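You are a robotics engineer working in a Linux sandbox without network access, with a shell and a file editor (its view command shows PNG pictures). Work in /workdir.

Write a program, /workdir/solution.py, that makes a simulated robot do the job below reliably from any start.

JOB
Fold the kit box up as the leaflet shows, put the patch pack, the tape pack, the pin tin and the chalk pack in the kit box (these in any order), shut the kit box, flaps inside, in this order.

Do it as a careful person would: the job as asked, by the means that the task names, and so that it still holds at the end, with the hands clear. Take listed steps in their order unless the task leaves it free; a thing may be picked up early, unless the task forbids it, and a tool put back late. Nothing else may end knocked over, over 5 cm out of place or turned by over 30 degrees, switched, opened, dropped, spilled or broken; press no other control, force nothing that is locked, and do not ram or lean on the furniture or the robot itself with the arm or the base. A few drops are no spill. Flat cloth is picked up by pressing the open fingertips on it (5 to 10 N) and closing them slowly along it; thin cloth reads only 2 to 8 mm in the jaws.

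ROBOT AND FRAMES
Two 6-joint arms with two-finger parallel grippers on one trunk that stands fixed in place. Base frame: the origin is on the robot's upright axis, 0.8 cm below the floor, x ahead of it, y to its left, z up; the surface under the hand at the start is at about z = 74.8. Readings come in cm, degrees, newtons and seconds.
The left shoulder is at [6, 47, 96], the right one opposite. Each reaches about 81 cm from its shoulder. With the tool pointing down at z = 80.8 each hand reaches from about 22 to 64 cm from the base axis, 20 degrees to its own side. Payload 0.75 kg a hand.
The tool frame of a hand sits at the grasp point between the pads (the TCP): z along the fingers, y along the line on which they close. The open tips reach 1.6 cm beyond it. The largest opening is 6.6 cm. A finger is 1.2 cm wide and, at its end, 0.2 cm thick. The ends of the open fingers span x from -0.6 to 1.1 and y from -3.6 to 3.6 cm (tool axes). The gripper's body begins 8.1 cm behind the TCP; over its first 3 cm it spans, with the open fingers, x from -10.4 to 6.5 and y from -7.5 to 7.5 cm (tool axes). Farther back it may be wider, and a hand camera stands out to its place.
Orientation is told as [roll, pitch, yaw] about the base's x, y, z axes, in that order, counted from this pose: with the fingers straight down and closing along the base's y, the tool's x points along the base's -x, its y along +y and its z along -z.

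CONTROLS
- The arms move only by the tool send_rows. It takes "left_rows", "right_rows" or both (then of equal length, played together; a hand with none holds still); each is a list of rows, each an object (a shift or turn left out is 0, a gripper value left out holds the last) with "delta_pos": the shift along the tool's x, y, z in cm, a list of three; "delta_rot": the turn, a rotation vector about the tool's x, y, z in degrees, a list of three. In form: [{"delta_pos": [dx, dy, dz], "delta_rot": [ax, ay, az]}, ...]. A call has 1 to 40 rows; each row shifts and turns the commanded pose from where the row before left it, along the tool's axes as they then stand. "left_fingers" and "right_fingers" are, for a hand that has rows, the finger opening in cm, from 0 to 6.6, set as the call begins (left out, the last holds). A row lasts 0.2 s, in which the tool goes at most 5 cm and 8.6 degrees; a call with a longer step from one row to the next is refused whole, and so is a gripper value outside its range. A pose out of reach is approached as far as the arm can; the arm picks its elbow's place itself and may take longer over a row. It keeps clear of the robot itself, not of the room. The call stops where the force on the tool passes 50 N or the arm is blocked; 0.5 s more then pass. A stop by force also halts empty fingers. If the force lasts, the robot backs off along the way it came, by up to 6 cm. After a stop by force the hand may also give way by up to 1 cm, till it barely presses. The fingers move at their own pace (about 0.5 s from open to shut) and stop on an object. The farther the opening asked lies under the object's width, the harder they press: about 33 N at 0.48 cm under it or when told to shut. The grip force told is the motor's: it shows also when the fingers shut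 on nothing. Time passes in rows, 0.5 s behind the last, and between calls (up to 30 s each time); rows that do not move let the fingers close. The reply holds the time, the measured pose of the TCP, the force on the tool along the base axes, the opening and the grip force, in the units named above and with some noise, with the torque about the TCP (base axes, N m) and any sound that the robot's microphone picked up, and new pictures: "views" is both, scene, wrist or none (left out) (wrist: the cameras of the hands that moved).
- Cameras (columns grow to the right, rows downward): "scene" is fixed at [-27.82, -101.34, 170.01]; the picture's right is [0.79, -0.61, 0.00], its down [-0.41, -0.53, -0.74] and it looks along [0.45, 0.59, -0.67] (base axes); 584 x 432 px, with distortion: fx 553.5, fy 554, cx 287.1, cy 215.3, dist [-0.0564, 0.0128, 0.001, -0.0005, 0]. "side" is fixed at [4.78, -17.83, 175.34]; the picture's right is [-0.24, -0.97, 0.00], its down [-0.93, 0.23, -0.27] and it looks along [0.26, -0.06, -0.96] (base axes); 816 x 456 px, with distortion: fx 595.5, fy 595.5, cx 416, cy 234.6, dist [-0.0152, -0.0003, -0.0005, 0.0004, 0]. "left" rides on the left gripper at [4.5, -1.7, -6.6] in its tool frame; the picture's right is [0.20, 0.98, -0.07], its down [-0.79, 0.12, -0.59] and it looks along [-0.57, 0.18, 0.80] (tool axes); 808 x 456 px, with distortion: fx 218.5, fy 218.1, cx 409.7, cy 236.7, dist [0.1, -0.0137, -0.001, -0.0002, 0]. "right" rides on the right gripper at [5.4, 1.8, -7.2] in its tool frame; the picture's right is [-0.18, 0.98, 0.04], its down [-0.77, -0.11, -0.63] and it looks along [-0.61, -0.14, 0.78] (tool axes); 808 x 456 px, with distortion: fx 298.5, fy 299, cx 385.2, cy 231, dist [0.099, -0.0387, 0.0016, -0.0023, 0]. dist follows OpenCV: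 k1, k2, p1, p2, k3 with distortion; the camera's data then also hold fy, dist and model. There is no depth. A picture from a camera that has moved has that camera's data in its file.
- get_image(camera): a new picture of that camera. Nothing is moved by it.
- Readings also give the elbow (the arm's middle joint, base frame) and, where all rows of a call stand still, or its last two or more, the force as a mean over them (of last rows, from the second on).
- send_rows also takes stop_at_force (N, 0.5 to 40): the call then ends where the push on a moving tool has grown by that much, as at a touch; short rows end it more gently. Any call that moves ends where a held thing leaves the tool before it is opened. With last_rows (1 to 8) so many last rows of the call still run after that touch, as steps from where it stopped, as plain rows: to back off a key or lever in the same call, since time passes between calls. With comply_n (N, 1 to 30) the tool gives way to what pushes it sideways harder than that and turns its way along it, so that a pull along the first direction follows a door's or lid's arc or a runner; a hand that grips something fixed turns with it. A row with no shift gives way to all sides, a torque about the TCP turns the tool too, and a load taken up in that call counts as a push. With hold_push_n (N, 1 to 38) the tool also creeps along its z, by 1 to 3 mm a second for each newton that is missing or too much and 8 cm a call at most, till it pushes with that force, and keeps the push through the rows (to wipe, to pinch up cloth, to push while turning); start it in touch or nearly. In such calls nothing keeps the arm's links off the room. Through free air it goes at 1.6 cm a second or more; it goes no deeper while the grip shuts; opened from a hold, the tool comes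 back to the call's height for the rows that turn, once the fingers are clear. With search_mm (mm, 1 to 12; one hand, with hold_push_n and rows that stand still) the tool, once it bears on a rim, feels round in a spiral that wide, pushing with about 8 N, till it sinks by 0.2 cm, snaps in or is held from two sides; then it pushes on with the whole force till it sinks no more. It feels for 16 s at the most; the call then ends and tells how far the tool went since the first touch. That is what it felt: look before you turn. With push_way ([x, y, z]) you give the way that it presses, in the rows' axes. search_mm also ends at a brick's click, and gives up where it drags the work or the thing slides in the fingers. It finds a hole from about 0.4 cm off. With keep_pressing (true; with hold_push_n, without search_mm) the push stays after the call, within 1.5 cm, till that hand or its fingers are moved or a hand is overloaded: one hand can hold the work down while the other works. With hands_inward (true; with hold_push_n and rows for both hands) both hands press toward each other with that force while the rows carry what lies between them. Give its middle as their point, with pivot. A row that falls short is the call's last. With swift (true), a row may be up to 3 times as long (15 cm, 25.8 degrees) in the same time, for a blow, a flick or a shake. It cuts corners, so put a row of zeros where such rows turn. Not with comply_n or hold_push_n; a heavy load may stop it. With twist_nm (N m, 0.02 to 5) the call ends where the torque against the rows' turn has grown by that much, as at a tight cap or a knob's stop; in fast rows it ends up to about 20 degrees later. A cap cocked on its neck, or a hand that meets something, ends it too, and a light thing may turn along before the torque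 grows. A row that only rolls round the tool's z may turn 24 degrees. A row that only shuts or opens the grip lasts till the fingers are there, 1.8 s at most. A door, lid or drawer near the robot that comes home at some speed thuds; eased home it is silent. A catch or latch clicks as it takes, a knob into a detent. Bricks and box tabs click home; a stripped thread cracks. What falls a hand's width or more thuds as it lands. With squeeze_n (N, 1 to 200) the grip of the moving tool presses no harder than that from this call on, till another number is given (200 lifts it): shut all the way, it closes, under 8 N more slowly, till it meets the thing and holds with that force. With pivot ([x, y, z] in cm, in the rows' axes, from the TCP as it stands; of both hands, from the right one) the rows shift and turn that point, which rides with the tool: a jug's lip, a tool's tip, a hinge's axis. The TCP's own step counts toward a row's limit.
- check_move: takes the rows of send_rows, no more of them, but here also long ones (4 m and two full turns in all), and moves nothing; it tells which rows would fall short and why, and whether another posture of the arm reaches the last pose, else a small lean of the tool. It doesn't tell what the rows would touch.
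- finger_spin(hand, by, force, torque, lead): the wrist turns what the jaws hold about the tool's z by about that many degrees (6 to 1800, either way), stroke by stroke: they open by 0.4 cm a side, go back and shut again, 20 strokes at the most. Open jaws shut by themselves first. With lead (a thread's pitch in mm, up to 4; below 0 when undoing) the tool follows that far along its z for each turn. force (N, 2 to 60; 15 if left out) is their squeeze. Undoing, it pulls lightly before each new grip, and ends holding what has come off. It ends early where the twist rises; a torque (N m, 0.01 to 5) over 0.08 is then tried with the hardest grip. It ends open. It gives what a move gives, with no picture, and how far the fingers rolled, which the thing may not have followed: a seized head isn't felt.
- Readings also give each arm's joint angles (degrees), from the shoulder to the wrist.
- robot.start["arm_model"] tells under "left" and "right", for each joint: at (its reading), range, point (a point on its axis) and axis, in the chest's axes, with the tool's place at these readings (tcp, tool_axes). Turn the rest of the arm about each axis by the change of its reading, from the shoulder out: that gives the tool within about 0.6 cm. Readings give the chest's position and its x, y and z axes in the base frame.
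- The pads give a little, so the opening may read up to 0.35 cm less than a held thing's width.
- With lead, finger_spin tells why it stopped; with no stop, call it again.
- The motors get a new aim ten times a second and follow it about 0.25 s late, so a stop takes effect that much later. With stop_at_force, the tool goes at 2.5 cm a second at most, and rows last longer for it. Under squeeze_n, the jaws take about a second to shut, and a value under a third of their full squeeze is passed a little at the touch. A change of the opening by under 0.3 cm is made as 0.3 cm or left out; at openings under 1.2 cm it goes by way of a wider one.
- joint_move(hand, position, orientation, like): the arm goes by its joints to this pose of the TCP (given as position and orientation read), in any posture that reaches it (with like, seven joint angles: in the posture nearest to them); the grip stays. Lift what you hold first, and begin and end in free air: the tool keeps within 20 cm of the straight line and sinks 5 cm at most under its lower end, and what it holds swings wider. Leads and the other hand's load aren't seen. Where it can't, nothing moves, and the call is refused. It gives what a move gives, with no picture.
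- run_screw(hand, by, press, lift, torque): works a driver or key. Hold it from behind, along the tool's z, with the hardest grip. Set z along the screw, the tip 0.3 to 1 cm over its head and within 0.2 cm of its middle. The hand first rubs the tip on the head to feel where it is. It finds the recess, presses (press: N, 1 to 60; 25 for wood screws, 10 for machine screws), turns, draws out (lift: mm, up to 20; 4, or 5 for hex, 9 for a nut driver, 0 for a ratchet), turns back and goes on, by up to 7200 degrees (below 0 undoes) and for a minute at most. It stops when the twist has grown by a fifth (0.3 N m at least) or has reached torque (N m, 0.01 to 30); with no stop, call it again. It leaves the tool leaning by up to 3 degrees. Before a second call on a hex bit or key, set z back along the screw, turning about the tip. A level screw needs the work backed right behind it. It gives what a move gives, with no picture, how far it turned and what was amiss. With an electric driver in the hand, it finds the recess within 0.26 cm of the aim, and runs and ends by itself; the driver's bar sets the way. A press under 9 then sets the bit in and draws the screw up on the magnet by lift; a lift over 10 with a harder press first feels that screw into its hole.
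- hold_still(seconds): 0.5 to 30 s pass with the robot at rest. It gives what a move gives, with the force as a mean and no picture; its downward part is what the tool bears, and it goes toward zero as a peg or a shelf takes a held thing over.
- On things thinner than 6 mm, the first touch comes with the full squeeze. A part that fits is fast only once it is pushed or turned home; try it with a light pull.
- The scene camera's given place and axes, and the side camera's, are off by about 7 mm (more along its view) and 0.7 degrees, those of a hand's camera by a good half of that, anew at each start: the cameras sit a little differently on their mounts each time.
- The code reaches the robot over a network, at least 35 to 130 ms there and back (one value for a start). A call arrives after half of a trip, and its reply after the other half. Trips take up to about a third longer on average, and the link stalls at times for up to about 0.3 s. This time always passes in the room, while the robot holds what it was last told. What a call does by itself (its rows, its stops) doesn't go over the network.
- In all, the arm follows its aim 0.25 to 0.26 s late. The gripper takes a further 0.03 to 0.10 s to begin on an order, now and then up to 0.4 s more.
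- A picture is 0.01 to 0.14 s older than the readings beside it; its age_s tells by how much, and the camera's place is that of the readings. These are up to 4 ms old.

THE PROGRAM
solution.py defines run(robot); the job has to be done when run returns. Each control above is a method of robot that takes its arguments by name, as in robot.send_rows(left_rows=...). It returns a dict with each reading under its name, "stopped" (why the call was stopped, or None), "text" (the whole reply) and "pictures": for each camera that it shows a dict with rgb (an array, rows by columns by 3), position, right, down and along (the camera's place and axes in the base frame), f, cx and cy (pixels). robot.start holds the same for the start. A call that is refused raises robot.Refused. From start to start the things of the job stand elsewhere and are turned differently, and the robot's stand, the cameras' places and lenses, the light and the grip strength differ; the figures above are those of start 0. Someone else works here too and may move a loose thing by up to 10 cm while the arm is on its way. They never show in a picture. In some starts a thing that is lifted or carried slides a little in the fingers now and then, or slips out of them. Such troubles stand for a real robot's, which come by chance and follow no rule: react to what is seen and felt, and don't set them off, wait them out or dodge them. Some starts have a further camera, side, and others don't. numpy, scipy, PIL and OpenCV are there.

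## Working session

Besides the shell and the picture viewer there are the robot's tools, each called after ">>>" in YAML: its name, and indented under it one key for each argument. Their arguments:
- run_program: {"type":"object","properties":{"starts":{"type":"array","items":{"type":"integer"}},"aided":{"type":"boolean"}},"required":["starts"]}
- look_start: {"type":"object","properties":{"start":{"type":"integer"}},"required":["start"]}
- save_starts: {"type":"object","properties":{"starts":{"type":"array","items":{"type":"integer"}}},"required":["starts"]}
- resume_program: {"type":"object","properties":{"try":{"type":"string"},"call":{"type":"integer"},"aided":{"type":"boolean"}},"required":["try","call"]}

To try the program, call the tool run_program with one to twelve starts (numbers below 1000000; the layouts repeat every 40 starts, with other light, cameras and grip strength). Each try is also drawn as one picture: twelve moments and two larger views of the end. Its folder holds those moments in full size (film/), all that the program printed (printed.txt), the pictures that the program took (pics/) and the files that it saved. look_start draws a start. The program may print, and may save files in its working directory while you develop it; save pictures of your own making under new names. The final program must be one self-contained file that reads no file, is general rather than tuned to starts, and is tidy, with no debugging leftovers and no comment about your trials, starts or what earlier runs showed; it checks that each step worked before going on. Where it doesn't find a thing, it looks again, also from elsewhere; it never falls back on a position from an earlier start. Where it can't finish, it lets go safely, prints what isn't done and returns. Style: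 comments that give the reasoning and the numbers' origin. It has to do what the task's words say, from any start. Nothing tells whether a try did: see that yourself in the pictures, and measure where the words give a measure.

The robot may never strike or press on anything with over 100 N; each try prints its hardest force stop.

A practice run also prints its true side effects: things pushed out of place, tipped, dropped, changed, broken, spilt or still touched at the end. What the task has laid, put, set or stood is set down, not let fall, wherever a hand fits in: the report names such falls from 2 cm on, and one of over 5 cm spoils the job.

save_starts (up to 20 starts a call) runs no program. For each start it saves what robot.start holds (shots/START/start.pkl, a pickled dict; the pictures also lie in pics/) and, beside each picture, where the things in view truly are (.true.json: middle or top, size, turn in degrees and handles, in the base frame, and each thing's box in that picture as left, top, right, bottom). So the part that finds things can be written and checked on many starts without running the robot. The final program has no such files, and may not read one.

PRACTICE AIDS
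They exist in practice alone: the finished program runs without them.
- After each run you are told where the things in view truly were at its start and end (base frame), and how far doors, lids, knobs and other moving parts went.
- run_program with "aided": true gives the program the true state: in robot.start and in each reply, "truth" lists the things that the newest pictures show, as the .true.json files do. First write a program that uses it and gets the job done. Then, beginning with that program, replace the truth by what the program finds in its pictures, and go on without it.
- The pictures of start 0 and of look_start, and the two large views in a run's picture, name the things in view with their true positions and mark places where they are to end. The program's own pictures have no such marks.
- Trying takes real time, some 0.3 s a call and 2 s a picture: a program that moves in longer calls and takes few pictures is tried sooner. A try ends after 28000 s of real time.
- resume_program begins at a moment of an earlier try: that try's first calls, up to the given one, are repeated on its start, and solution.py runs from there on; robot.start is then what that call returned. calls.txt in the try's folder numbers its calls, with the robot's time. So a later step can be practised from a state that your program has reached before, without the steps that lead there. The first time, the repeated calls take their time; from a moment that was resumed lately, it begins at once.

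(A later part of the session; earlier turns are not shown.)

```bash
cd /workdir && cat src/p6.py
```

```text
# ---------------------------------------------------------------- the folding steps
# All poses in this part are in the box frame.

# One hand's share in a step: the poses that it goes through, and what they were made from.
Part = namedtuple("Part", "hand choice poses opening")


def bent(out, degrees):
    """The direction of a panel that lay towards `out` and is bent up by so many degrees."""
    return out * cos(degrees) + UP * sin(degrees)


def slanted(tilt, roll):
    """Tool axes with the fingers tilted towards +Y; at roll 0 they close along X."""
    return turn(EX, tilt) @ turn(UP, roll) @ frame(-UP, EX)


def on_panel(angles, name, point):
    """Where a point, given on the flat blank, is when that panel is folded."""
    origin, axes = panel_poses(angles)[name]
    return origin + axes @ point


def holding_down(hand, y, tilts):
    """The ways for a shut hand to pin the flat card; a tilted fingertip stands on its corner."""
    axes = [slanted(tilt, roll) for tilt, roll in product(tilts, (0, 90, 180, 270))]
    return [Part(hand, None, [(EY * y + UP * (CARD + 0.5 * abs(a[2, 0])), a)], 0) for a in axes]


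class Step:
    """A step of the leaflet.

    `peak` holds the angles to which it bends its creases, `result` those that they
    spring back to, and `least` those that the next steps can do with.
    """
    name, peak, result, least = "", {}, {}, {}
    rounds = 1         # how often it has to be done when all goes well
    in_place = False   # whether it has to follow the step before without a move of the box

    def roles(self, angles):
        """For each hand that is needed, the parts that it could play."""
        raise NotImplementedError

    def shortfall(self, scene):
        return max(least - scene.box.angles[name] for name, least in self.least.items())


class Crease(Step):
    """One finger pins the card inside the crease while the other draws the panel's edge over it.

    The jaws span little more than the panel, so this takes several rounds: the
    steeper the panel stands, the farther inside the first finger can be set.
    """
    rounds = 3

    def __init__(self, panel, middle, peak, least):
        self.name, self.panel = f"folding up the {panel}", panel
        self.peak, self.result, self.least = {panel: peak}, {panel: 0.6 * peak}, {panel: least}
        _, self.out, at, self.width, _ = PANELS[panel]
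        self.crease = self.out * at + EY * middle

    def pose(self, flip, inset, tilt, opening):
        across = bent(self.out, tilt)
        pinned = self.crease - self.out * inset + UP * 0.25
        return pinned + across * opening / 2, frame(-bent(self.out, tilt + 90), flip * across)

    def roles(self, angles):
        first = 6.2 - self.width
        stages = (first, 0, OPEN), (first, 30, OPEN), (first, 50, OPEN), (3.2, 0, OPEN), (3.2, 45, 2.5)
        return [[Part(hand, flip, [self.pose(flip, *stage) for stage in stages], OPEN)
                 for hand, flip in product(HANDS, (1, -1))]]

    def run(self, job, part):
        start = job.box.angles[self.panel]
        if start < 17:
            self.lever(job, part.hand, part.choice)
        else:
            self.draw_over(job, part.hand, part.choice, start)

    def lever(self, job, hand, flip):
        """Nothing gets under a flat panel: squeeze against its edge and tip the hand."""
        drive, inset = job.drive, 6.2 - self.width   # leaves the outer finger 4 mm beyond the edge
        job.press(hand, self.pose(flip, inset, -2.5, OPEN), OPEN, 25)
        drive.move(hand, fingers=0, squeeze_n=10, still=5)
        job.move(hand, self.pose(flip, inset + 0.15, -1.5, drive.opening(hand)), still=2)
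        for tilt in range(10, 51, 10):
            drive.keep_push(hand, 25)
            job.move(hand, *[self.pose(flip, inset + 0.15, t, drive.opening(hand))
                             for t in np.linspace(tilt - 7.5, tilt, 4)])
            if drive.opening(hand) < self.width - 1:
                raise Setback("the panel's edge slipped off the finger")
        drive.wait(5)
        drive.arms[hand].force *= 0.4
        job.move(hand, self.pose(flip, inset, 50, OPEN), fingers=OPEN, still=2)
        job.move(hand, *[self.pose(flip, inset, tilt, OPEN) for tilt in range(45, -1, -5)])

    def strokes(self, start, inset):
        """Tilts and openings at which the panel's edge stays on one spot of the outer pad."""
        on_pad, strokes = self.width * sin(start) - 0.1, [(0, inset + self.width * cos(start))]
        for angle in np.linspace(start, self.peak[self.panel], 9)[1:]:
            edge = self.out * inset + bent(self.out, angle) * self.width
            rolling = np.degrees(np.arctan2(edge[2], edge @ self.out) - np.arcsin(min(on_pad / norm(edge), 1)))
            if rolling > 48 and angle < 103:   # the hand can tip no farther, and the edge would jam
                break
            tilt = min(max(rolling, angle - 85, strokes[-1][0]), strokes[-1][0] + 12, 45)
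            strokes.append((tilt, max(edge @ bent(self.out, tilt), inset * sin(angle) / sin(angle - tilt))))
        return strokes

    def draw_over(self, job, hand, flip, start):
        inset = min(6.1 - self.width * cos(start), 4.3)
        strokes = self.strokes(start, inset)
        job.press(hand, self.pose(flip, inset, 0, OPEN), OPEN, 26)
        for tilt, opening in strokes:   # the jaws only push when asked for less than is between them
            job.drive.keep_push(hand, 26)
            job.move(hand, self.pose(flip, inset, tilt, opening - 0.2), fingers=opening - 0.4, squeeze_n=9, degrees=3)
        job.drive.wait(8)
        for tilt, opening in strokes[:1:-1]:   # ease it back, or it would fling the blank about
            job.drive.keep_push(hand, 12)
            job.move(hand, self.pose(flip, inset, tilt, opening), fingers=opening)


class Ear(Step):
    """The outer finger sweeps an ear round its upright crease while the other hand pins the blank.

    It pushes low down and with its flat inner face: pushed at the top, the side wall
    would lean in and jam the ear on the floor.
    """
    OPENING = 4.5

    def __init__(self, side, end):
        self.panel, self.wall = f"{side} {end} ear", f"{side} side"
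        self.name = f"turning in the {self.panel}"
        self.peak, self.result = {self.panel: 160}, {self.wall: 83, self.panel: 93}
        self.least = {self.wall: 72, self.panel: 83}
        self.x, self.y = (1 if side == "far" else -1), (1 if end == "front" else -1)

    def pose(self, axes, angle):
        """The fingertip 4.2 cm out along the ear, half a finger behind it and 7 mm over the floor."""
        angles = {**dict.fromkeys(PANELS, 0), self.wall: 80, self.panel: angle}
        foot = on_panel(angles, self.panel, (9.2 * self.x, 12 * self.y, -0.5))
        return foot * (1, 1, 0) + UP - EX * self.x * self.OPENING / 2, axes

    def righting(self, axes, leaning_at):
        """Come down outside the side wall's top edge, and push the wall upright."""
        outside = 9.7 + WALL * cos(leaning_at)
        return [(np.array([self.x * (x - self.OPENING / 2), 4 * self.y, z]), axes)
                for x, z in ((outside, 7.5), (outside, 3.5 * sin(leaning_at)), (8.7, 3.5))]

    def roles(self, angles):
        if self.y > 0:
            holds, hand, tilts = holding_down("right", -7, (15, 30, 40)), "left", (-4, -15)
        else:
            holds, hand, tilts = holding_down("left", 7, (-15, -30, -40)), "right", (12, 28)
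        pushes = []
        for axes in (slanted(tilt, roll) for tilt, roll in product(tilts, (0, 180))):
            sweep = [self.pose(axes, angle) for angle in (-30, 45, 100, 160)]
            pushes.append(Part(hand, axes, sweep + self.righting(axes, 65), self.OPENING))
        return [holds, pushes]

    def stand_wall_up(self, job, push, leaning_at):
        path = self.righting(push.choice, leaning_at)
        job.move(push.hand, *path, step=1.2)
        job.drive.wait(8)
        job.move(push.hand, *path[::-1])

    def run(self, job, hold, push):
        def arc(start, end):
            return [self.pose(push.choice, angle) for angle in np.linspace(start, end, 14)]

        job.press(hold.hand, hold.poses[0], 0, 24)
        sweep, back = arc(min(job.box.angles[self.panel], 85) - 30, self.peak[self.panel]), arc(150, 70)
        job.approach(push.hand, sweep[0], self.OPENING)
        if job.box.angles[self.wall] < 74:
            self.stand_wall_up(job, push, job.box.angles[self.wall] - 5)
        job.move(push.hand, shifted(sweep[0], UP * 6.5), *sweep, step=1)
        job.drive.wait(9)
        job.move(push.hand, *back, shifted(back[-1], UP * 6.5))
        self.stand_wall_up(job, push, 65)   # the ear has pushed it out that far


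class LiftFront(Step):
    """Lift the front wall by the standing inner wall, so that a finger will fit under it."""
    name = "lifting the front wall"
    peak, result, least = {"front": 62}, {"front": 33}, {"front": 20}

    @staticmethod
    def pose(flip, front):
        upright = 78 + 0.4 * front   # the soft inner crease gives, so the hand need not turn fully
        root = EY * 8.16 + UP * CARD / 2 + bent(EY, front) * 5.98
        return root + bent(EY, upright) * 1.5, frame(-bent(EY, upright), flip * EY)

    def roles(self, angles):
        return [holding_down("right", -3.5, (28, 38)),
                [Part("left", flip, [self.pose(flip, a) for a in (0, 62)], 3) for flip in (1, -1)]]

    def run(self, job, hold, lift):
        job.press("right", hold.poses[0], 0, 22)
        arc = [self.pose(lift.choice, a) for a in np.linspace(job.box.angles["front"], self.peak["front"], 12)]
        job.approach("left", arc[0], 4.5)
        job.pinch("left", arc[0], 12)
        job.move("left", *arc)
        job.drive.wait(8)
        job.move("left", *[self.pose(lift.choice, a) for a in (55, 48, 41, 34)])
        job.drive.move("left", fingers=4.5, still=2)


class RollFront(Step):
    """Roll the front wall over the ears, and press it down till its tabs click into the floor.

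    The left hand's jaws are a fork: the outer finger stands the wall up and backs it,
    the inner one draws the inner wall over and down. The right hand pins the blank
    meanwhile, and then presses on the fold that the fork holds together.
    """
    name = "locking the front wall"
    result = peak = dict.fromkeys(
        ("front", "rim", "inner", "far side", "near side", "far front ear", "near front ear"), 90)
    least = {"front": 80}
    # Height of the outer fingertip, tilt and opening. The jaws narrow while they are still
    # high, so that the inner fingertip lands on the inner wall's face and not on its edge.
    OVER = ((5.2, 48, 4.2), (3.8, 45, 4.6), (3.6, 30, 4.2), (3.4, 22, 4.0), (3.2, 15, 3.7),
            (3.0, 5, 3.4), (2.5, 0, 2.8), (1.7, 0, 2.4), (1.7, 0, 1.6), (1.7, 0, 0.8))

    @staticmethod
    def fork(flip, y, z, tilt, opening):
        return np.array([2, y, z]) - bent(EY, -tilt) * opening / 2, frame(-bent(EY, 90 - tilt), flip * EY)

    def roles(self, angles):
        stages = (16, 1, 40, OPEN), (8.1, 5.2, 48, OPEN), (8.5, 2.5, 0, 2.8)
        on_fold = [(np.array([-6.3, 7.8, 6.1]), turn(EY, -lean) @ slanted(tilt, roll))
                   for (tilt, lean), roll in product(((15, 25), (25, 15), (28, 28)), (0, 180))]
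        return [[hold._replace(poses=hold.poses + [pose])
                 for pose, hold in product(on_fold, holding_down("right", -3.5, [33]))],
                [Part("left", flip, [self.fork(flip, *stage) for stage in stages], 4) for flip in (1, -1)]]

    def run(self, job, hold, roll):
        job.press("right", hold.poses[0], 0, 22)
        self.stand_up(job, roll.choice)
        self.roll_over(job, roll.choice)
        job.box.angles.update(self.result)
        job.drive.rise("right", 9)
        self.press_home(job, hold.poses[1])

    def stand_up(self, job, flip):
        front = np.clip(job.box.angles["front"], 30, 70)
        round_the_rim = [(front, 9.2, 25), (front - 8, 8.4, 30), (front - 23, 6.5, 35)]
        rising = np.linspace((front - 20, 4.2, 35), (92, 5, 48), 6)
        path = [self.fork(flip, 8.31 + radius * cos(angle), CARD / 2 + radius * sin(angle), tilt, OPEN)
                for angle, radius, tilt in [*round_the_rim, *rising]]
        job.approach("left", path[0], OPEN, height=3)
        job.move("left", *path, step=0.7, squeeze_n=200)
        job.drive.settle("left", most=2)
        job.drive.move("left")
        job.drive.wait(5)

    def roll_over(self, job, flip):
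        drive = job.drive
        for z, tilt, opening in self.OVER:
            job.move("left", self.fork(flip, 8.3, z, tilt, opening), fingers=opening, step=0.4, degrees=3, still=2)
            for _ in range(3 if opening < 3 else 9):   # it creeps over the ears' top edges
                if drive.at("left")[0][2] - drive.aim("left")[0][2] < 0.65:
                    break
                drive.wait(5)
            if drive.opening("left") > opening + 0.9:
                raise Setback("the inner wall stands crosswise in the jaws")

    @staticmethod
    def press_home(job, on_fold):
        """The fold is 7 mm wide; if no click is heard, try a little farther in and farther out."""
        drive, clicks = job.drive, job.drive.clicks
        for across in (0, -0.3, 0.3):
            job.press("right", shifted(on_fold, EY * across), 0, 15)
            for push in (22, 28, 33, 37, 40, 42, 42):   # the robot stops at 50 N
                drive.keep_push("right", push)
                drive.move("right", still=2)
                drive.wait(3)
            drive.rise("right", 3)
            if drive.clicks > clicks:
                return


def on_lid(back, total, along, inside, x=0.0):
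    """A point so far along the lid and off its inner face; total = back wall's angle + lid's."""
    crease = np.array([x, -8.16, CARD / 2]) + bent(-EY, back) * WALL
    return crease + bent(-EY, total) * along + bent(-EY, total + 90) * inside


class RaiseLid(Step):
    """Stand the back wall and the lid up by the tuck flap, then break in the lid's crease."""
    name = "raising the back wall and the lid"
    peak, result = {"back": 90, "lid": 22}, {"back": 44, "lid": 27, "tuck": 12}

    @staticmethod
    def pose(choice, back, total):
        flip, lean = choice
        tuck = bent(-EY, 92 + lean * total / 110)   # the tuck's crease opens as the lid comes up
        return on_lid(back, total, 15.3, 0) + tuck * 1.6, frame(-tuck, flip * EY)

    def roles(self, angles):
        return [holding_down("left", 1.5, (-30, -38)),
                [Part("right", choice, [self.pose(choice, *at) for at in ((0, 0), (50, 55), (90, 112), (55, 120))], 3)
                 for choice in product((1, -1), (25, 10, -5))]]

    def shortfall(self, scene):
        return 52 - scene.box.lid_angles()[1]

    def run(self, job, hold, lift):
        job.press("left", hold.poses[0], 0, 20)
        start = job.box.lid_angles()
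        job.approach("right", self.pose(lift.choice, *start), 4.5)
        job.pinch("right", self.pose(lift.choice, *start), 12)
        for goal, seconds in (((80, 88), 0.5), ((92, 114), 9), ((55, 120), 8), ((46, 76), 0.5)):
            job.move("right", *[self.pose(lift.choice, *at) for at in np.linspace(start, goal, 10)], step=1)
            job.drive.wait(seconds)
            start = goal
        job.drive.move("right", fingers=OPEN, still=2)


class WingsIn(Step):
    """Both hands squeeze the wings in and lower the lid till the side walls hold them."""
    name = "bringing the lid's wings inside"
    result = {"back": 88, "lid": 66, "tuck": 30, "far wing": 88, "near wing": 88}
    peak = result

    @staticmethod
    def pose(side, choice, back, total, x, inside):
        """The fingers touch the wing 12 cm up the lid, with a spot 1.3 cm above their tips."""
        tilt, flip = choice
        axes = frame(turn(EX, side * tilt) @ bent(-side * EX, -65), flip * np.array([side, 0.15, 0]))
        return on_lid(back, total, 12, inside, side * x) + axes[:, 2] * 1.3, axes

    def roles(self, angles):
        stages = (42, 68, 15, -1), (42, 68, 7.3, 2.3), (90, 160, 7.3, 2.3), (90, 160, 12, 2.3)
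        return [[Part(hand, (side, choice), [self.pose(side, choice, *stage) for stage in stages], 0)
                 for choice in product((20, 0), (1, -1))] for hand, side in (("right", 1), ("left", -1))]

    def shortfall(self, scene):
        return max((72, 125) - scene.box.lid_angles())

    def run(self, job, *parts):
        def move(*stages):
            job.drive.move_both({part.hand: [job.box.to_world(self.pose(*part.choice, *stage)) for stage in stages]
                                 for part in parts}, step=0.8)

        back, total = job.box.lid_angles()
        for part in parts:
            job.approach(part.hand, self.pose(*part.choice, back, total, 15, -1), 0, height=2)
        move(*[(back, total, x, inside) for x, inside in ((14, -1), (12, 2), (7.3, 2.3))])
        move(*[(*at, 7.3, 2.3) for at in ((62, 95), (75, 110), (88, 125), (90, 135), (90, 148), (90, 160))
               if at[1] > total])
        job.drive.wait(8)
        move((90, 160, 12, 2.3))


class Shut(Step):
    """The right hand lowers the lid while the left bends the tuck flap in past the front wall."""
    name, in_place = "shutting the lid", True
    result = peak = {"back": 90, "lid": 90, "tuck": 103, "far wing": 88, "near wing": 88}

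    @staticmethod
    def on_top(axes, total):
        return on_lid(90, total, 9, -0.2), axes

    @staticmethod
    def on_tuck(axes, total, tuck):
        return on_lid(90, total, 15.35 + 2.45 * cos(tuck - 12), 2.45 * sin(tuck - 12)), axes

    def roles(self, angles):
        tops = [slanted(tilt, roll) for tilt, roll in product((20, 35), (0, 70, 110, 180, 250, 290))]
        return [[Part("right", axes, [self.on_top(axes, total) for total in (140, 182)], 0) for axes in tops],
                [Part("left", axes, [self.on_tuck(axes, 158, 60), self.on_tuck(axes, 168, 108)], 3)
                 for axes in (slanted(-55, 180), slanted(-55, 0))]]

    def shortfall(self, scene):
        return max(174 - scene.box.lid_angles()[1], 70 - scene.box.angles["tuck"])

    def run(self, job, top, tuck):
        drive, start = job.drive, min(job.box.lid_angles()[1], 158)
        job.approach("right", self.on_top(top.choice, start - 6), 0, height=4)
        job.move("right", self.on_top(top.choice, start - 6))
        job.move("right", self.on_top(top.choice, 158), step=0.4)
        angles = np.append(np.arange(job.box.angles["tuck"] - 15, 112, 10), [112, 112])
        job.approach("left", self.on_tuck(tuck.choice, 158, min(angles[0], 50)), 3, height=4)
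        for angle in angles:   # slowly, so that the crease yields before the box slides
            job.move("left", self.on_tuck(tuck.choice, 158, angle), step=1)
            drive.wait(3)
            drive.settle("left", most=2.5)
        drive.move_both({"left": [job.box.to_world(self.on_tuck(tuck.choice, 168, 108))],
                         "right": [job.box.to_world(self.on_top(top.choice, 168))]}, step=0.4)
        job.move("left", shifted(self.on_tuck(tuck.choice, 168, 108), EY * 7 + UP * 6))
        job.move("right", *[self.on_top(top.choice, total) for total in (174, 180, 184)], step=0.3)
        job.drive.keep_push("right", 10)
        job.drive.move("right")
        job.drive.wait(12)
```

```bash
cd /workdir && cat src/p7.py src/p8.py
```

```text
# ---------------------------------------------------------------- where to do each step

PLACES = np.array(list(product(range(26, 52, 2), range(-36, 16, 2), np.arange(-52.5, 46, 7.5))))
MOVE_STRAIN, THING_STRAIN = 4, 1.5   # moving the box is as bad as a margin of 1 cm; a thing less so


def strain(margin):
    """The cost of having so many cm to spare: none from 3 up, steep below 0."""
    return np.maximum(0, 3 - margin) ** 2 + 30 * np.maximum(0, -margin)


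def part_spheres(part, count=None):
    spheres = hand_spheres(part.opening)[:count]
    return np.vstack([carried_by(pose, spheres) for pose in part.poses]), np.tile(spheres[:, 3], len(part.poses))


class Options:
    """The ways of doing something to the box, and how well they go at any places of it."""

    def __init__(self, room, roles, angles, peak):
        self.room, self.roles = room, roles
        before, after = card_cloud(angles), card_cloud({**angles, **peak})
        moved = norm(after - before) > 0.1
        swept = np.vstack([before, after[moved]])
        self.card = swept[np.unique(np.round(swept / 2.5), axis=0, return_index=True)[1]]
        spine = [on_panel(angles, name, EY * y) for name, y in (("front", 11), ("lid", -24))]
        self.resting = np.array([(x, y, 0) for x, y in product((-5, 5), (-5, 5))] + [p for p in spine if p[2] < 1])
        fingers = [part_spheres(part)[0] for role in roles for part in role]
        self.footprint = np.array([point for point in np.vstack([swept] + fingers) if point[2] < 4.5]) * (1, 1, 0)
        still, anywhere = cKDTree(before[~moved]), cKDTree(swept)

        def own_strain(part):
            centres, radii = part_spheres(part, len(BODY))
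            card = still if len(part.poses) > 1 else anywhere
            return strain((np.minimum(card.query(centres)[0] + 1.5, centres[:, 2] + 2) - radii).min())

        self.own = [[own_strain(part) + 0.01 * rank for rank, part in enumerate(role)] for role in roles]
        self.ways = list(product(*roles))
        self.crowding = [strain(spheres_gap(*map(part_spheres, way)) + 1.5) if len(way) > 1 else 0
                         for way in self.ways]

    def part_strain(self, part, box):
        points, axes = map(np.array, zip(*part.poses))
        tips, (centres, radii) = carried_by(box, points), part_spheres(part)
        q, reach = inverse(part.hand, (tips, box[1][:, None] @ axes))
        rolls_over = (np.abs(np.diff(q[..., 5])) > np.pi).any(axis=1)   # through the wrist's end stop
        reach = reach.min(axis=1) - 20 * rolls_over
        clear = (self.room.gap(carried_by(box, centres)) - radii).min(axis=1)
        backed = np.where(points[:, 2] < 0.8, self.room.inside(tips), 9).min(axis=1)
        return strain(reach) + strain(clear + 1) + strain(backed)

    def strains(self, places):
        """One row for each way, one column for each place."""
        box = place_pose(places, self.room.table)
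        card = (strain(self.room.gap(carried_by(box, self.card)).min(axis=1) + 2)
                + strain(self.room.inside(carried_by(box, self.resting)).min(axis=1)))
        parts = [[own + self.part_strain(part, box) for part, own in zip(role, owns)]
                 for role, owns in zip(self.roles, self.own)]
        return np.array([card + crowding + sum(way) for way, crowding in zip(product(*parts), self.crowding)])

    def best(self, places):
        """The way that does best at the worst of some places, and its strain."""
        strains = self.strains(np.atleast_2d(places)).max(axis=1)
        return self.ways[strains.argmin()], strains.min()

    def covers(self, places, thing):
        """For each place, whether the card or a finger would come within 2 cm of the thing."""
        origins, axes = place_pose(places, thing.middle[2])
        distances = cKDTree(self.footprint).query(np.einsum("ni,nij->nj", thing.middle - origins, axes))[0]
        return distances < thing.radius + 2


def box_grips(angles):
    """To move the box, pinch a wall; while none stands, press both fingertips on the floor."""
    walls = [(out * at + bent(out, angles[name]) * 3.3, bent(out, angles[name]), out)
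             for name, out, at in (("far side", EX, 8.65), ("near side", -EX, 8.65), ("front", EY, 7.82))
             if angles[name] > 68]
    if not walls:
        return [Part(hand, "press", [(EY * y + UP * CARD, slanted(tilt, roll))], OPEN)
                for hand, y, tilt, roll in product(HANDS, (0, -5), (0, 25, -25), (0, 180))]
    return [Part(hand, "pinch", [(point, frame(-up, flip * out) @ turn(EY, lean))], 3)
            for lean, (point, up, out), hand, flip in product((0, 25, -25), walls, HANDS, (1, -1))]


class Planner:
    """Chooses the box's place for each step: both hands reach only a small part of the table."""

    def __init__(self, scene, steps):
        self.scene, self.options = scene, {}
        angles = scene.box.angles
        for step in steps:
            self.options[step] = Options(scene.room, step.roles(angles), angles, step.peak)
            angles = {**angles, **step.result}
        self.on_grid = {step: options.strains(PLACES).min(axis=0) for step, options in self.options.items()}

    def moving(self):
        return Options(self.scene.room, [box_grips(self.scene.box.angles)], self.scene.box.angles, {})

    def move_strains(self, goals):
        """Pressed on the table, the blank follows a turn of only about 1.5 degrees for each cm."""
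        here, moving = self.scene.box.place, self.moving()
        strains = moving.strains(np.linspace(here, goals, 5).reshape(-1, 3)).reshape(-1, 5, len(goals))
        too_sharp = np.maximum(0, np.abs(goals - here)[:, 2] - 1.5 * norm((goals - here)[:, :2]) - 3)
        return strains.max(axis=1).min(axis=0) / 2 + too_sharp * (moving.ways[0][0].choice == "press")

    def places(self, steps):
        """The cheapest row of places for the steps that are left, found from the last one back."""
        here = self.scene.box.place
        places = np.vstack([here, PLACES])
        tables, ahead = [], 0
        for step in steps[::-1]:
            options = self.options[step]
            staying = np.append(options.best(here)[1], self.on_grid[step]) + ahead
            in_the_way = sum(options.covers(places, thing) for thing in self.scene.things.values())
            going = staying + MOVE_STRAIN + THING_STRAIN * in_the_way + 0.05 * norm((places - here) * (1, 1, 0.3))
            if step.in_place:
                going += np.inf
            elif step is steps[0]:
                likely = np.argsort(going)
                going[likely[:150]] += self.move_strains(places[likely[:150]])
                going[likely[150:]] = np.inf
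            ahead = np.minimum(staying, going.min())
            tables.insert(0, (staying, going))
        chosen = [0]
        for staying, going in tables:
            chosen.append(going.argmin() if going.min() < staying[chosen[-1]] else chosen[-1])
        return places[chosen[1:]]

    def needed_ground(self, steps, places):
        """Points of the table that the box or a finger will pass over."""
        points = []
        for step, start, goal in zip(steps, [self.scene.box.place, *places], places):
            lane = np.linspace(goal, start, 2 + int(norm(goal - start) / 6))
            points.append(carried_by(place_pose(lane, self.scene.box.table), self.options[step].footprint[::2]))
        return np.vstack([part.reshape(-1, 3) for part in points])


# ---------------------------------------------------------------- carrying the things

SQUEEZE = 9   # holds the heaviest pack many times over and leaves no mark on it

Transfer = namedtuple("Transfer", "hand pick width path target strain")


def grasps(name, thing):
    """Level grips (thing's pose, hand's pose in it, width); tilting the hand adds up to 15 cm of reach."""
    length, width = SIZES[name]
    for spin, roll, tilt in product((0, 30, 60) if name == "pin tin" else (0,), (0, 180, 90, 270),
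                                    (0, 15, -15, 30, -30, 42, -42)):
        along, across = (width, length) if roll % 180 else (length, width)
        axes = turn(UP, roll) @ turn(EY, tilt) @ POINTING_DOWN
        nearer_end = -axes[:, 2] * (1, 1, 0) * 0.2 * along * (abs(tilt) > 40 and name != "pin tin")
        if across < 6:
            yield (thing.middle, turn(UP, thing.heading + spin)), (UP * 1.1 + axes[:, 2] * 0.7 + nearer_end, axes), across


def before_pick(pick):
    """From here the thing shows between the open fingers."""
    return shifted(pick, UP * 2 - pick[1][:, 2] * 7)


class Carrier:
    """Plans and makes the move of one thing to the best of some targets (x, y, heading)."""

    def __init__(self, job, name, targets, level, dislike):
        self.job, self.scene, self.name = job, job.scene, name
        self.targets, self.level, self.dislike = targets, level, dislike

    def hand_strain(self, others, hand, poses, opening):
        spheres = hand_spheres(opening)
        centres = carried_by(poses, spheres)
        loose, fixed = ((gaps - spheres[:, 3]).min(axis=-1)
                        for gaps in (others.query(centres)[0], self.scene.room.gap(centres)))
        return strain(inverse(hand, poses)[1] + 0.5) + strain(2 * loose + 2.4) + strain(fixed + 1.5)

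    def path(self, others, hand, start, goal, width):
        """A way on which the thing stays level, and low in case it slips: 3 cm up unless it must climb."""
        held = (self.scene.things[self.name].cloud() - start[0]) @ start[1]
        spheres = np.vstack([hand_spheres(width), np.column_stack([held, np.full(len(held), 1.3)])])
        heights = np.array([3.2, 7.2, 11, 16, 22])
        swing = Rotation.from_matrix(goal[1] @ start[1].T).as_rotvec()[2]
        for way_round in (swing, swing - np.copysign(2 * np.pi, swing)):
            share = np.linspace(0, 1, 3 + int(max(norm(goal[0] - start[0]) / 1.5, abs(way_round) * 8)))
            points = start[0] + np.outer(share, goal[0] - start[0])
            axes = about(2, way_round * share) @ start[1]
            centres = carried_by((points, axes), spheres) + UP * heights[:, None, None, None]
            gaps = np.minimum(others.query(centres)[0], self.scene.room.gap(centres)) - spheres[:, 3]
            lowest = np.minimum(gaps.min(axis=-1), 0).argmax(axis=0)
            points += np.outer(ndimage.maximum_filter1d(heights[lowest], 5), UP)
            q, room = inverse(hand, (points, axes))
            if room.min() > -0.3 and np.abs(np.diff(q, axis=0)).max() < 0.6:
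                return list(zip(points, axes)) + [goal]
        return None

    def plan(self):
        others, picks, pairs = self.scene.card_and_things(without=self.name), [], []
        for hand, (lying, grip, width) in product(HANDS, grasps(self.name, self.scene.things[self.name])):
            pick = lying[0] + lying[1] @ grip[0], lying[1] @ grip[1]
            detour = min(norm(inverse(hand, pick)[0] - self.job.drive.arms[hand].q), 0.6)
            cost = max(self.hand_strain(others, hand, pose, min(width + 2, OPEN)) for pose in (pick, before_pick(pick)))
            picks.append((cost + 4 * (1 + pick[1][2, 2]) + 4 * detour, hand, pick, grip, width))
        origins, turns = place_pose(self.targets, self.level)
        for cost, hand, pick, grip, width in sorted(picks, key=lambda p: p[0])[:16]:
            goals = origins + turns @ grip[0], turns @ grip[1]
            costs = cost + self.dislike + self.hand_strain(others, hand, goals, width + 0.6)
            pairs += [Transfer(hand, pick, width, (goals[0][i], goals[1][i]), self.targets[i], costs[i])
                      for i in np.argsort(costs)[:2]]
        for pair in sorted(pairs, key=lambda p: p.strain):
            path = self.path(others, pair.hand, pair.pick, pair.path, pair.width)
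            if path:
                return pair._replace(path=path)
        raise Setback(f"no way was found to carry the {self.name}")

    def close_in(self):
        """Look from right before the thing till it lies where it was last seen."""
        for _ in range(4):
            plan, before = self.plan(), self.scene.things[self.name]
            view = self.job.pilot.view_from(plan.hand, before_pick(plan.pick))
            if not self.scene.find([view], self.name, within=12):
                self.job.look_for(self.name)
            if norm(self.scene.things[self.name].middle - before.middle) < 1.5:
                break
        return self.plan()

    def run(self):
        drive, (hand, pick, width, path, target, _) = self.job.drive, self.close_in()
        self.job.pilot.travel(hand, before_pick(pick), min(width + 2, OPEN))
        self.job.pilot.at_work.add(hand)
        drive.move(hand, shifted(pick, UP * 2.6))
        drive.settle(hand)
        drive.move(hand, pick, step=0.5)
        if drive.at(hand)[0][2] > pick[0][2] + 0.7:
            raise Setback(f"a finger came down on the {self.name}")
        drive.move(hand, fingers=0, squeeze_n=SQUEEZE, still=5)
        if abs(drive.opening(hand) - width) > 0.9:
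            raise Setback(f"the {self.name} is not properly between the fingers")
        try:
            self.carry(hand, path, width)
        except Setback:
            self.turn_back(hand, [pick, *path[:-1]], width)
            raise
        drive.move(hand, fingers=drive.opening(hand) + 0.8, still=3)
        self.scene.things[self.name] = Thing(np.append(target[:2], self.level), target[2], *SIZES[self.name])

    def carry(self, hand, path, width):
        drive = self.job.drive
        drive.move(hand, *path[:-1], step=2, views="wrist")
        if was_moved(View(drive, hand), self.scene.box):
            raise Setback("the box was moved")
        drive.move(hand, shifted(path[-1], UP * 2.8))
        drive.settle(hand)
        drive.move(hand, path[-1], step=0.5)
        if drive.opening(hand) < width - 1.5:
            raise Setback(f"the {self.name} slipped out")
        if drive.at(hand)[0][2] > path[-1][0][2] + 1:
            raise Setback(f"the {self.name} came down on something")

    def turn_back(self, hand, path, width):
        """Return the thing to where it lay; if it has slipped out, note where to look for it."""
        drive = self.job.drive
        drive.wait(1)
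        here = drive.at(hand)[0]
        if drive.opening(hand) < width - 1.5:
            fallen = np.append(here[:2], self.scene.box.table)
            self.scene.things[self.name] = self.scene.things[self.name]._replace(middle=fallen)
        else:
            nearest = np.argmin([norm(point - here) for point, _ in path])
            drive.move(hand, *path[nearest::-1], step=1)


def set_aside(job, name, needed_ground):
    """Put a thing where it is in nobody's way and the left hand can take it with ease later."""
    scene, radius = job.scene, job.scene.things[name].radius
    spots = map_grid(2, scene.box.table).reshape(-1, 3)
    margins = (scene.room.inside(spots), scene.room.gap(spots + UP) - 1, cKDTree(needed_ground).query(spots)[0] - 2,
               scene.card_and_things(without=name).query(spots)[0] - 1)
    dislike = (sum(strain(margin - radius) for margin in margins) + norm(spots - scene.things[name].middle) / 8
               + np.clip(4 - inverse("left", (spots, POINTING_DOWN))[1], 0, 30) / 2)
    best = np.argsort(dislike + strain(np.max([70 - norm(spots - SHOULDER[hand]) for hand in HANDS], axis=0)))[:150]
    targets = np.array([(*spots[i, :2], heading) for i in best for heading in range(0, 360, 30)])
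    Carrier(job, name, targets, scene.box.table, np.repeat(dislike[best], 12)).run()


class Pack(Step):
    """Set a thing down in its quarter of the box, or as near to that as there is room."""
    rounds = 2
    # The floor that is left when 1 cm is kept free for the wings and 2 cm for the tuck flap's swing.
    LOW, HIGH = np.array([-7.4, -6.6]), np.array([7.4, 5.4])

    def __init__(self, thing, slot):
        self.name, self.thing, self.slot = f"packing the {thing}", thing, np.array(slot)

    def roles(self, angles):
        return [[Part("left", None, [(np.append(self.slot[:2], 1), slanted(-8, roll))], 4) for roll in (90, 180, 270)]]

    def overhang(self, points):
        return np.maximum(self.LOW - points[..., :2], points[..., :2] - self.HIGH).max(axis=(-1, -2))

    def shortfall(self, scene):
        return 99 * (self.thing not in scene.packed)

    def run(self, job, _):
        if self.thing not in job.scene.things:
            job.look_for(self.thing)
        box, offsets = job.box, np.arange(-9, 9.1, 0.75)
        slots = self.slot + np.array(list(product(offsets, offsets, (0, 90, 180, 270))))
        outlines = carried_by(place_pose(slots, CARD), Thing(np.zeros(3), 0, *SIZES[self.thing]).cloud())
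        fits = self.overhang(outlines) < 0
        slots, outlines = slots[fits], outlines[fits]
        gaps = job.scene.card_and_things(without=self.thing).query(carried_by(box.pose(), outlines[:, 1::2]))[0]
        crosswise = np.abs(sin(slots[:, 2] - self.slot[2])) * np.subtract(*SIZES[self.thing])
        dislike = 3 * norm((slots - self.slot)[:, :2]) + 3 * crosswise + 60 * np.maximum(0, 0.9 - gaps.min(axis=1))
        targets = np.column_stack([carried_by(box.pose(), slots)[:, :2], slots[:, 2] + box.place[2]])
        carrier = Carrier(job, self.thing, targets, box.table + CARD, dislike)
        # A thing that can only be had with a steeply tilted hand is first fetched nearer.
        far = inverse("left", (job.scene.things[self.thing].middle, POINTING_DOWN))[1] < 0
        if far and carrier.plan().strain > 9:
            set_aside(job, self.thing, carried_by(box.pose(), card_cloud(box.angles) * (1, 1, 0)))
            return
        carrier.run()
        job.let_go()
        job.scene.find(job.look(["left"], []), self.thing, within=4)
        thing = job.scene.things[self.thing]
        thing = thing._replace(middle=box.to_box(thing.middle), heading=thing.heading - box.place[2])
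        if self.overhang(thing.cloud()) < 1:
            del job.scene.things[self.thing]
            job.scene.packed[self.thing] = thing
```

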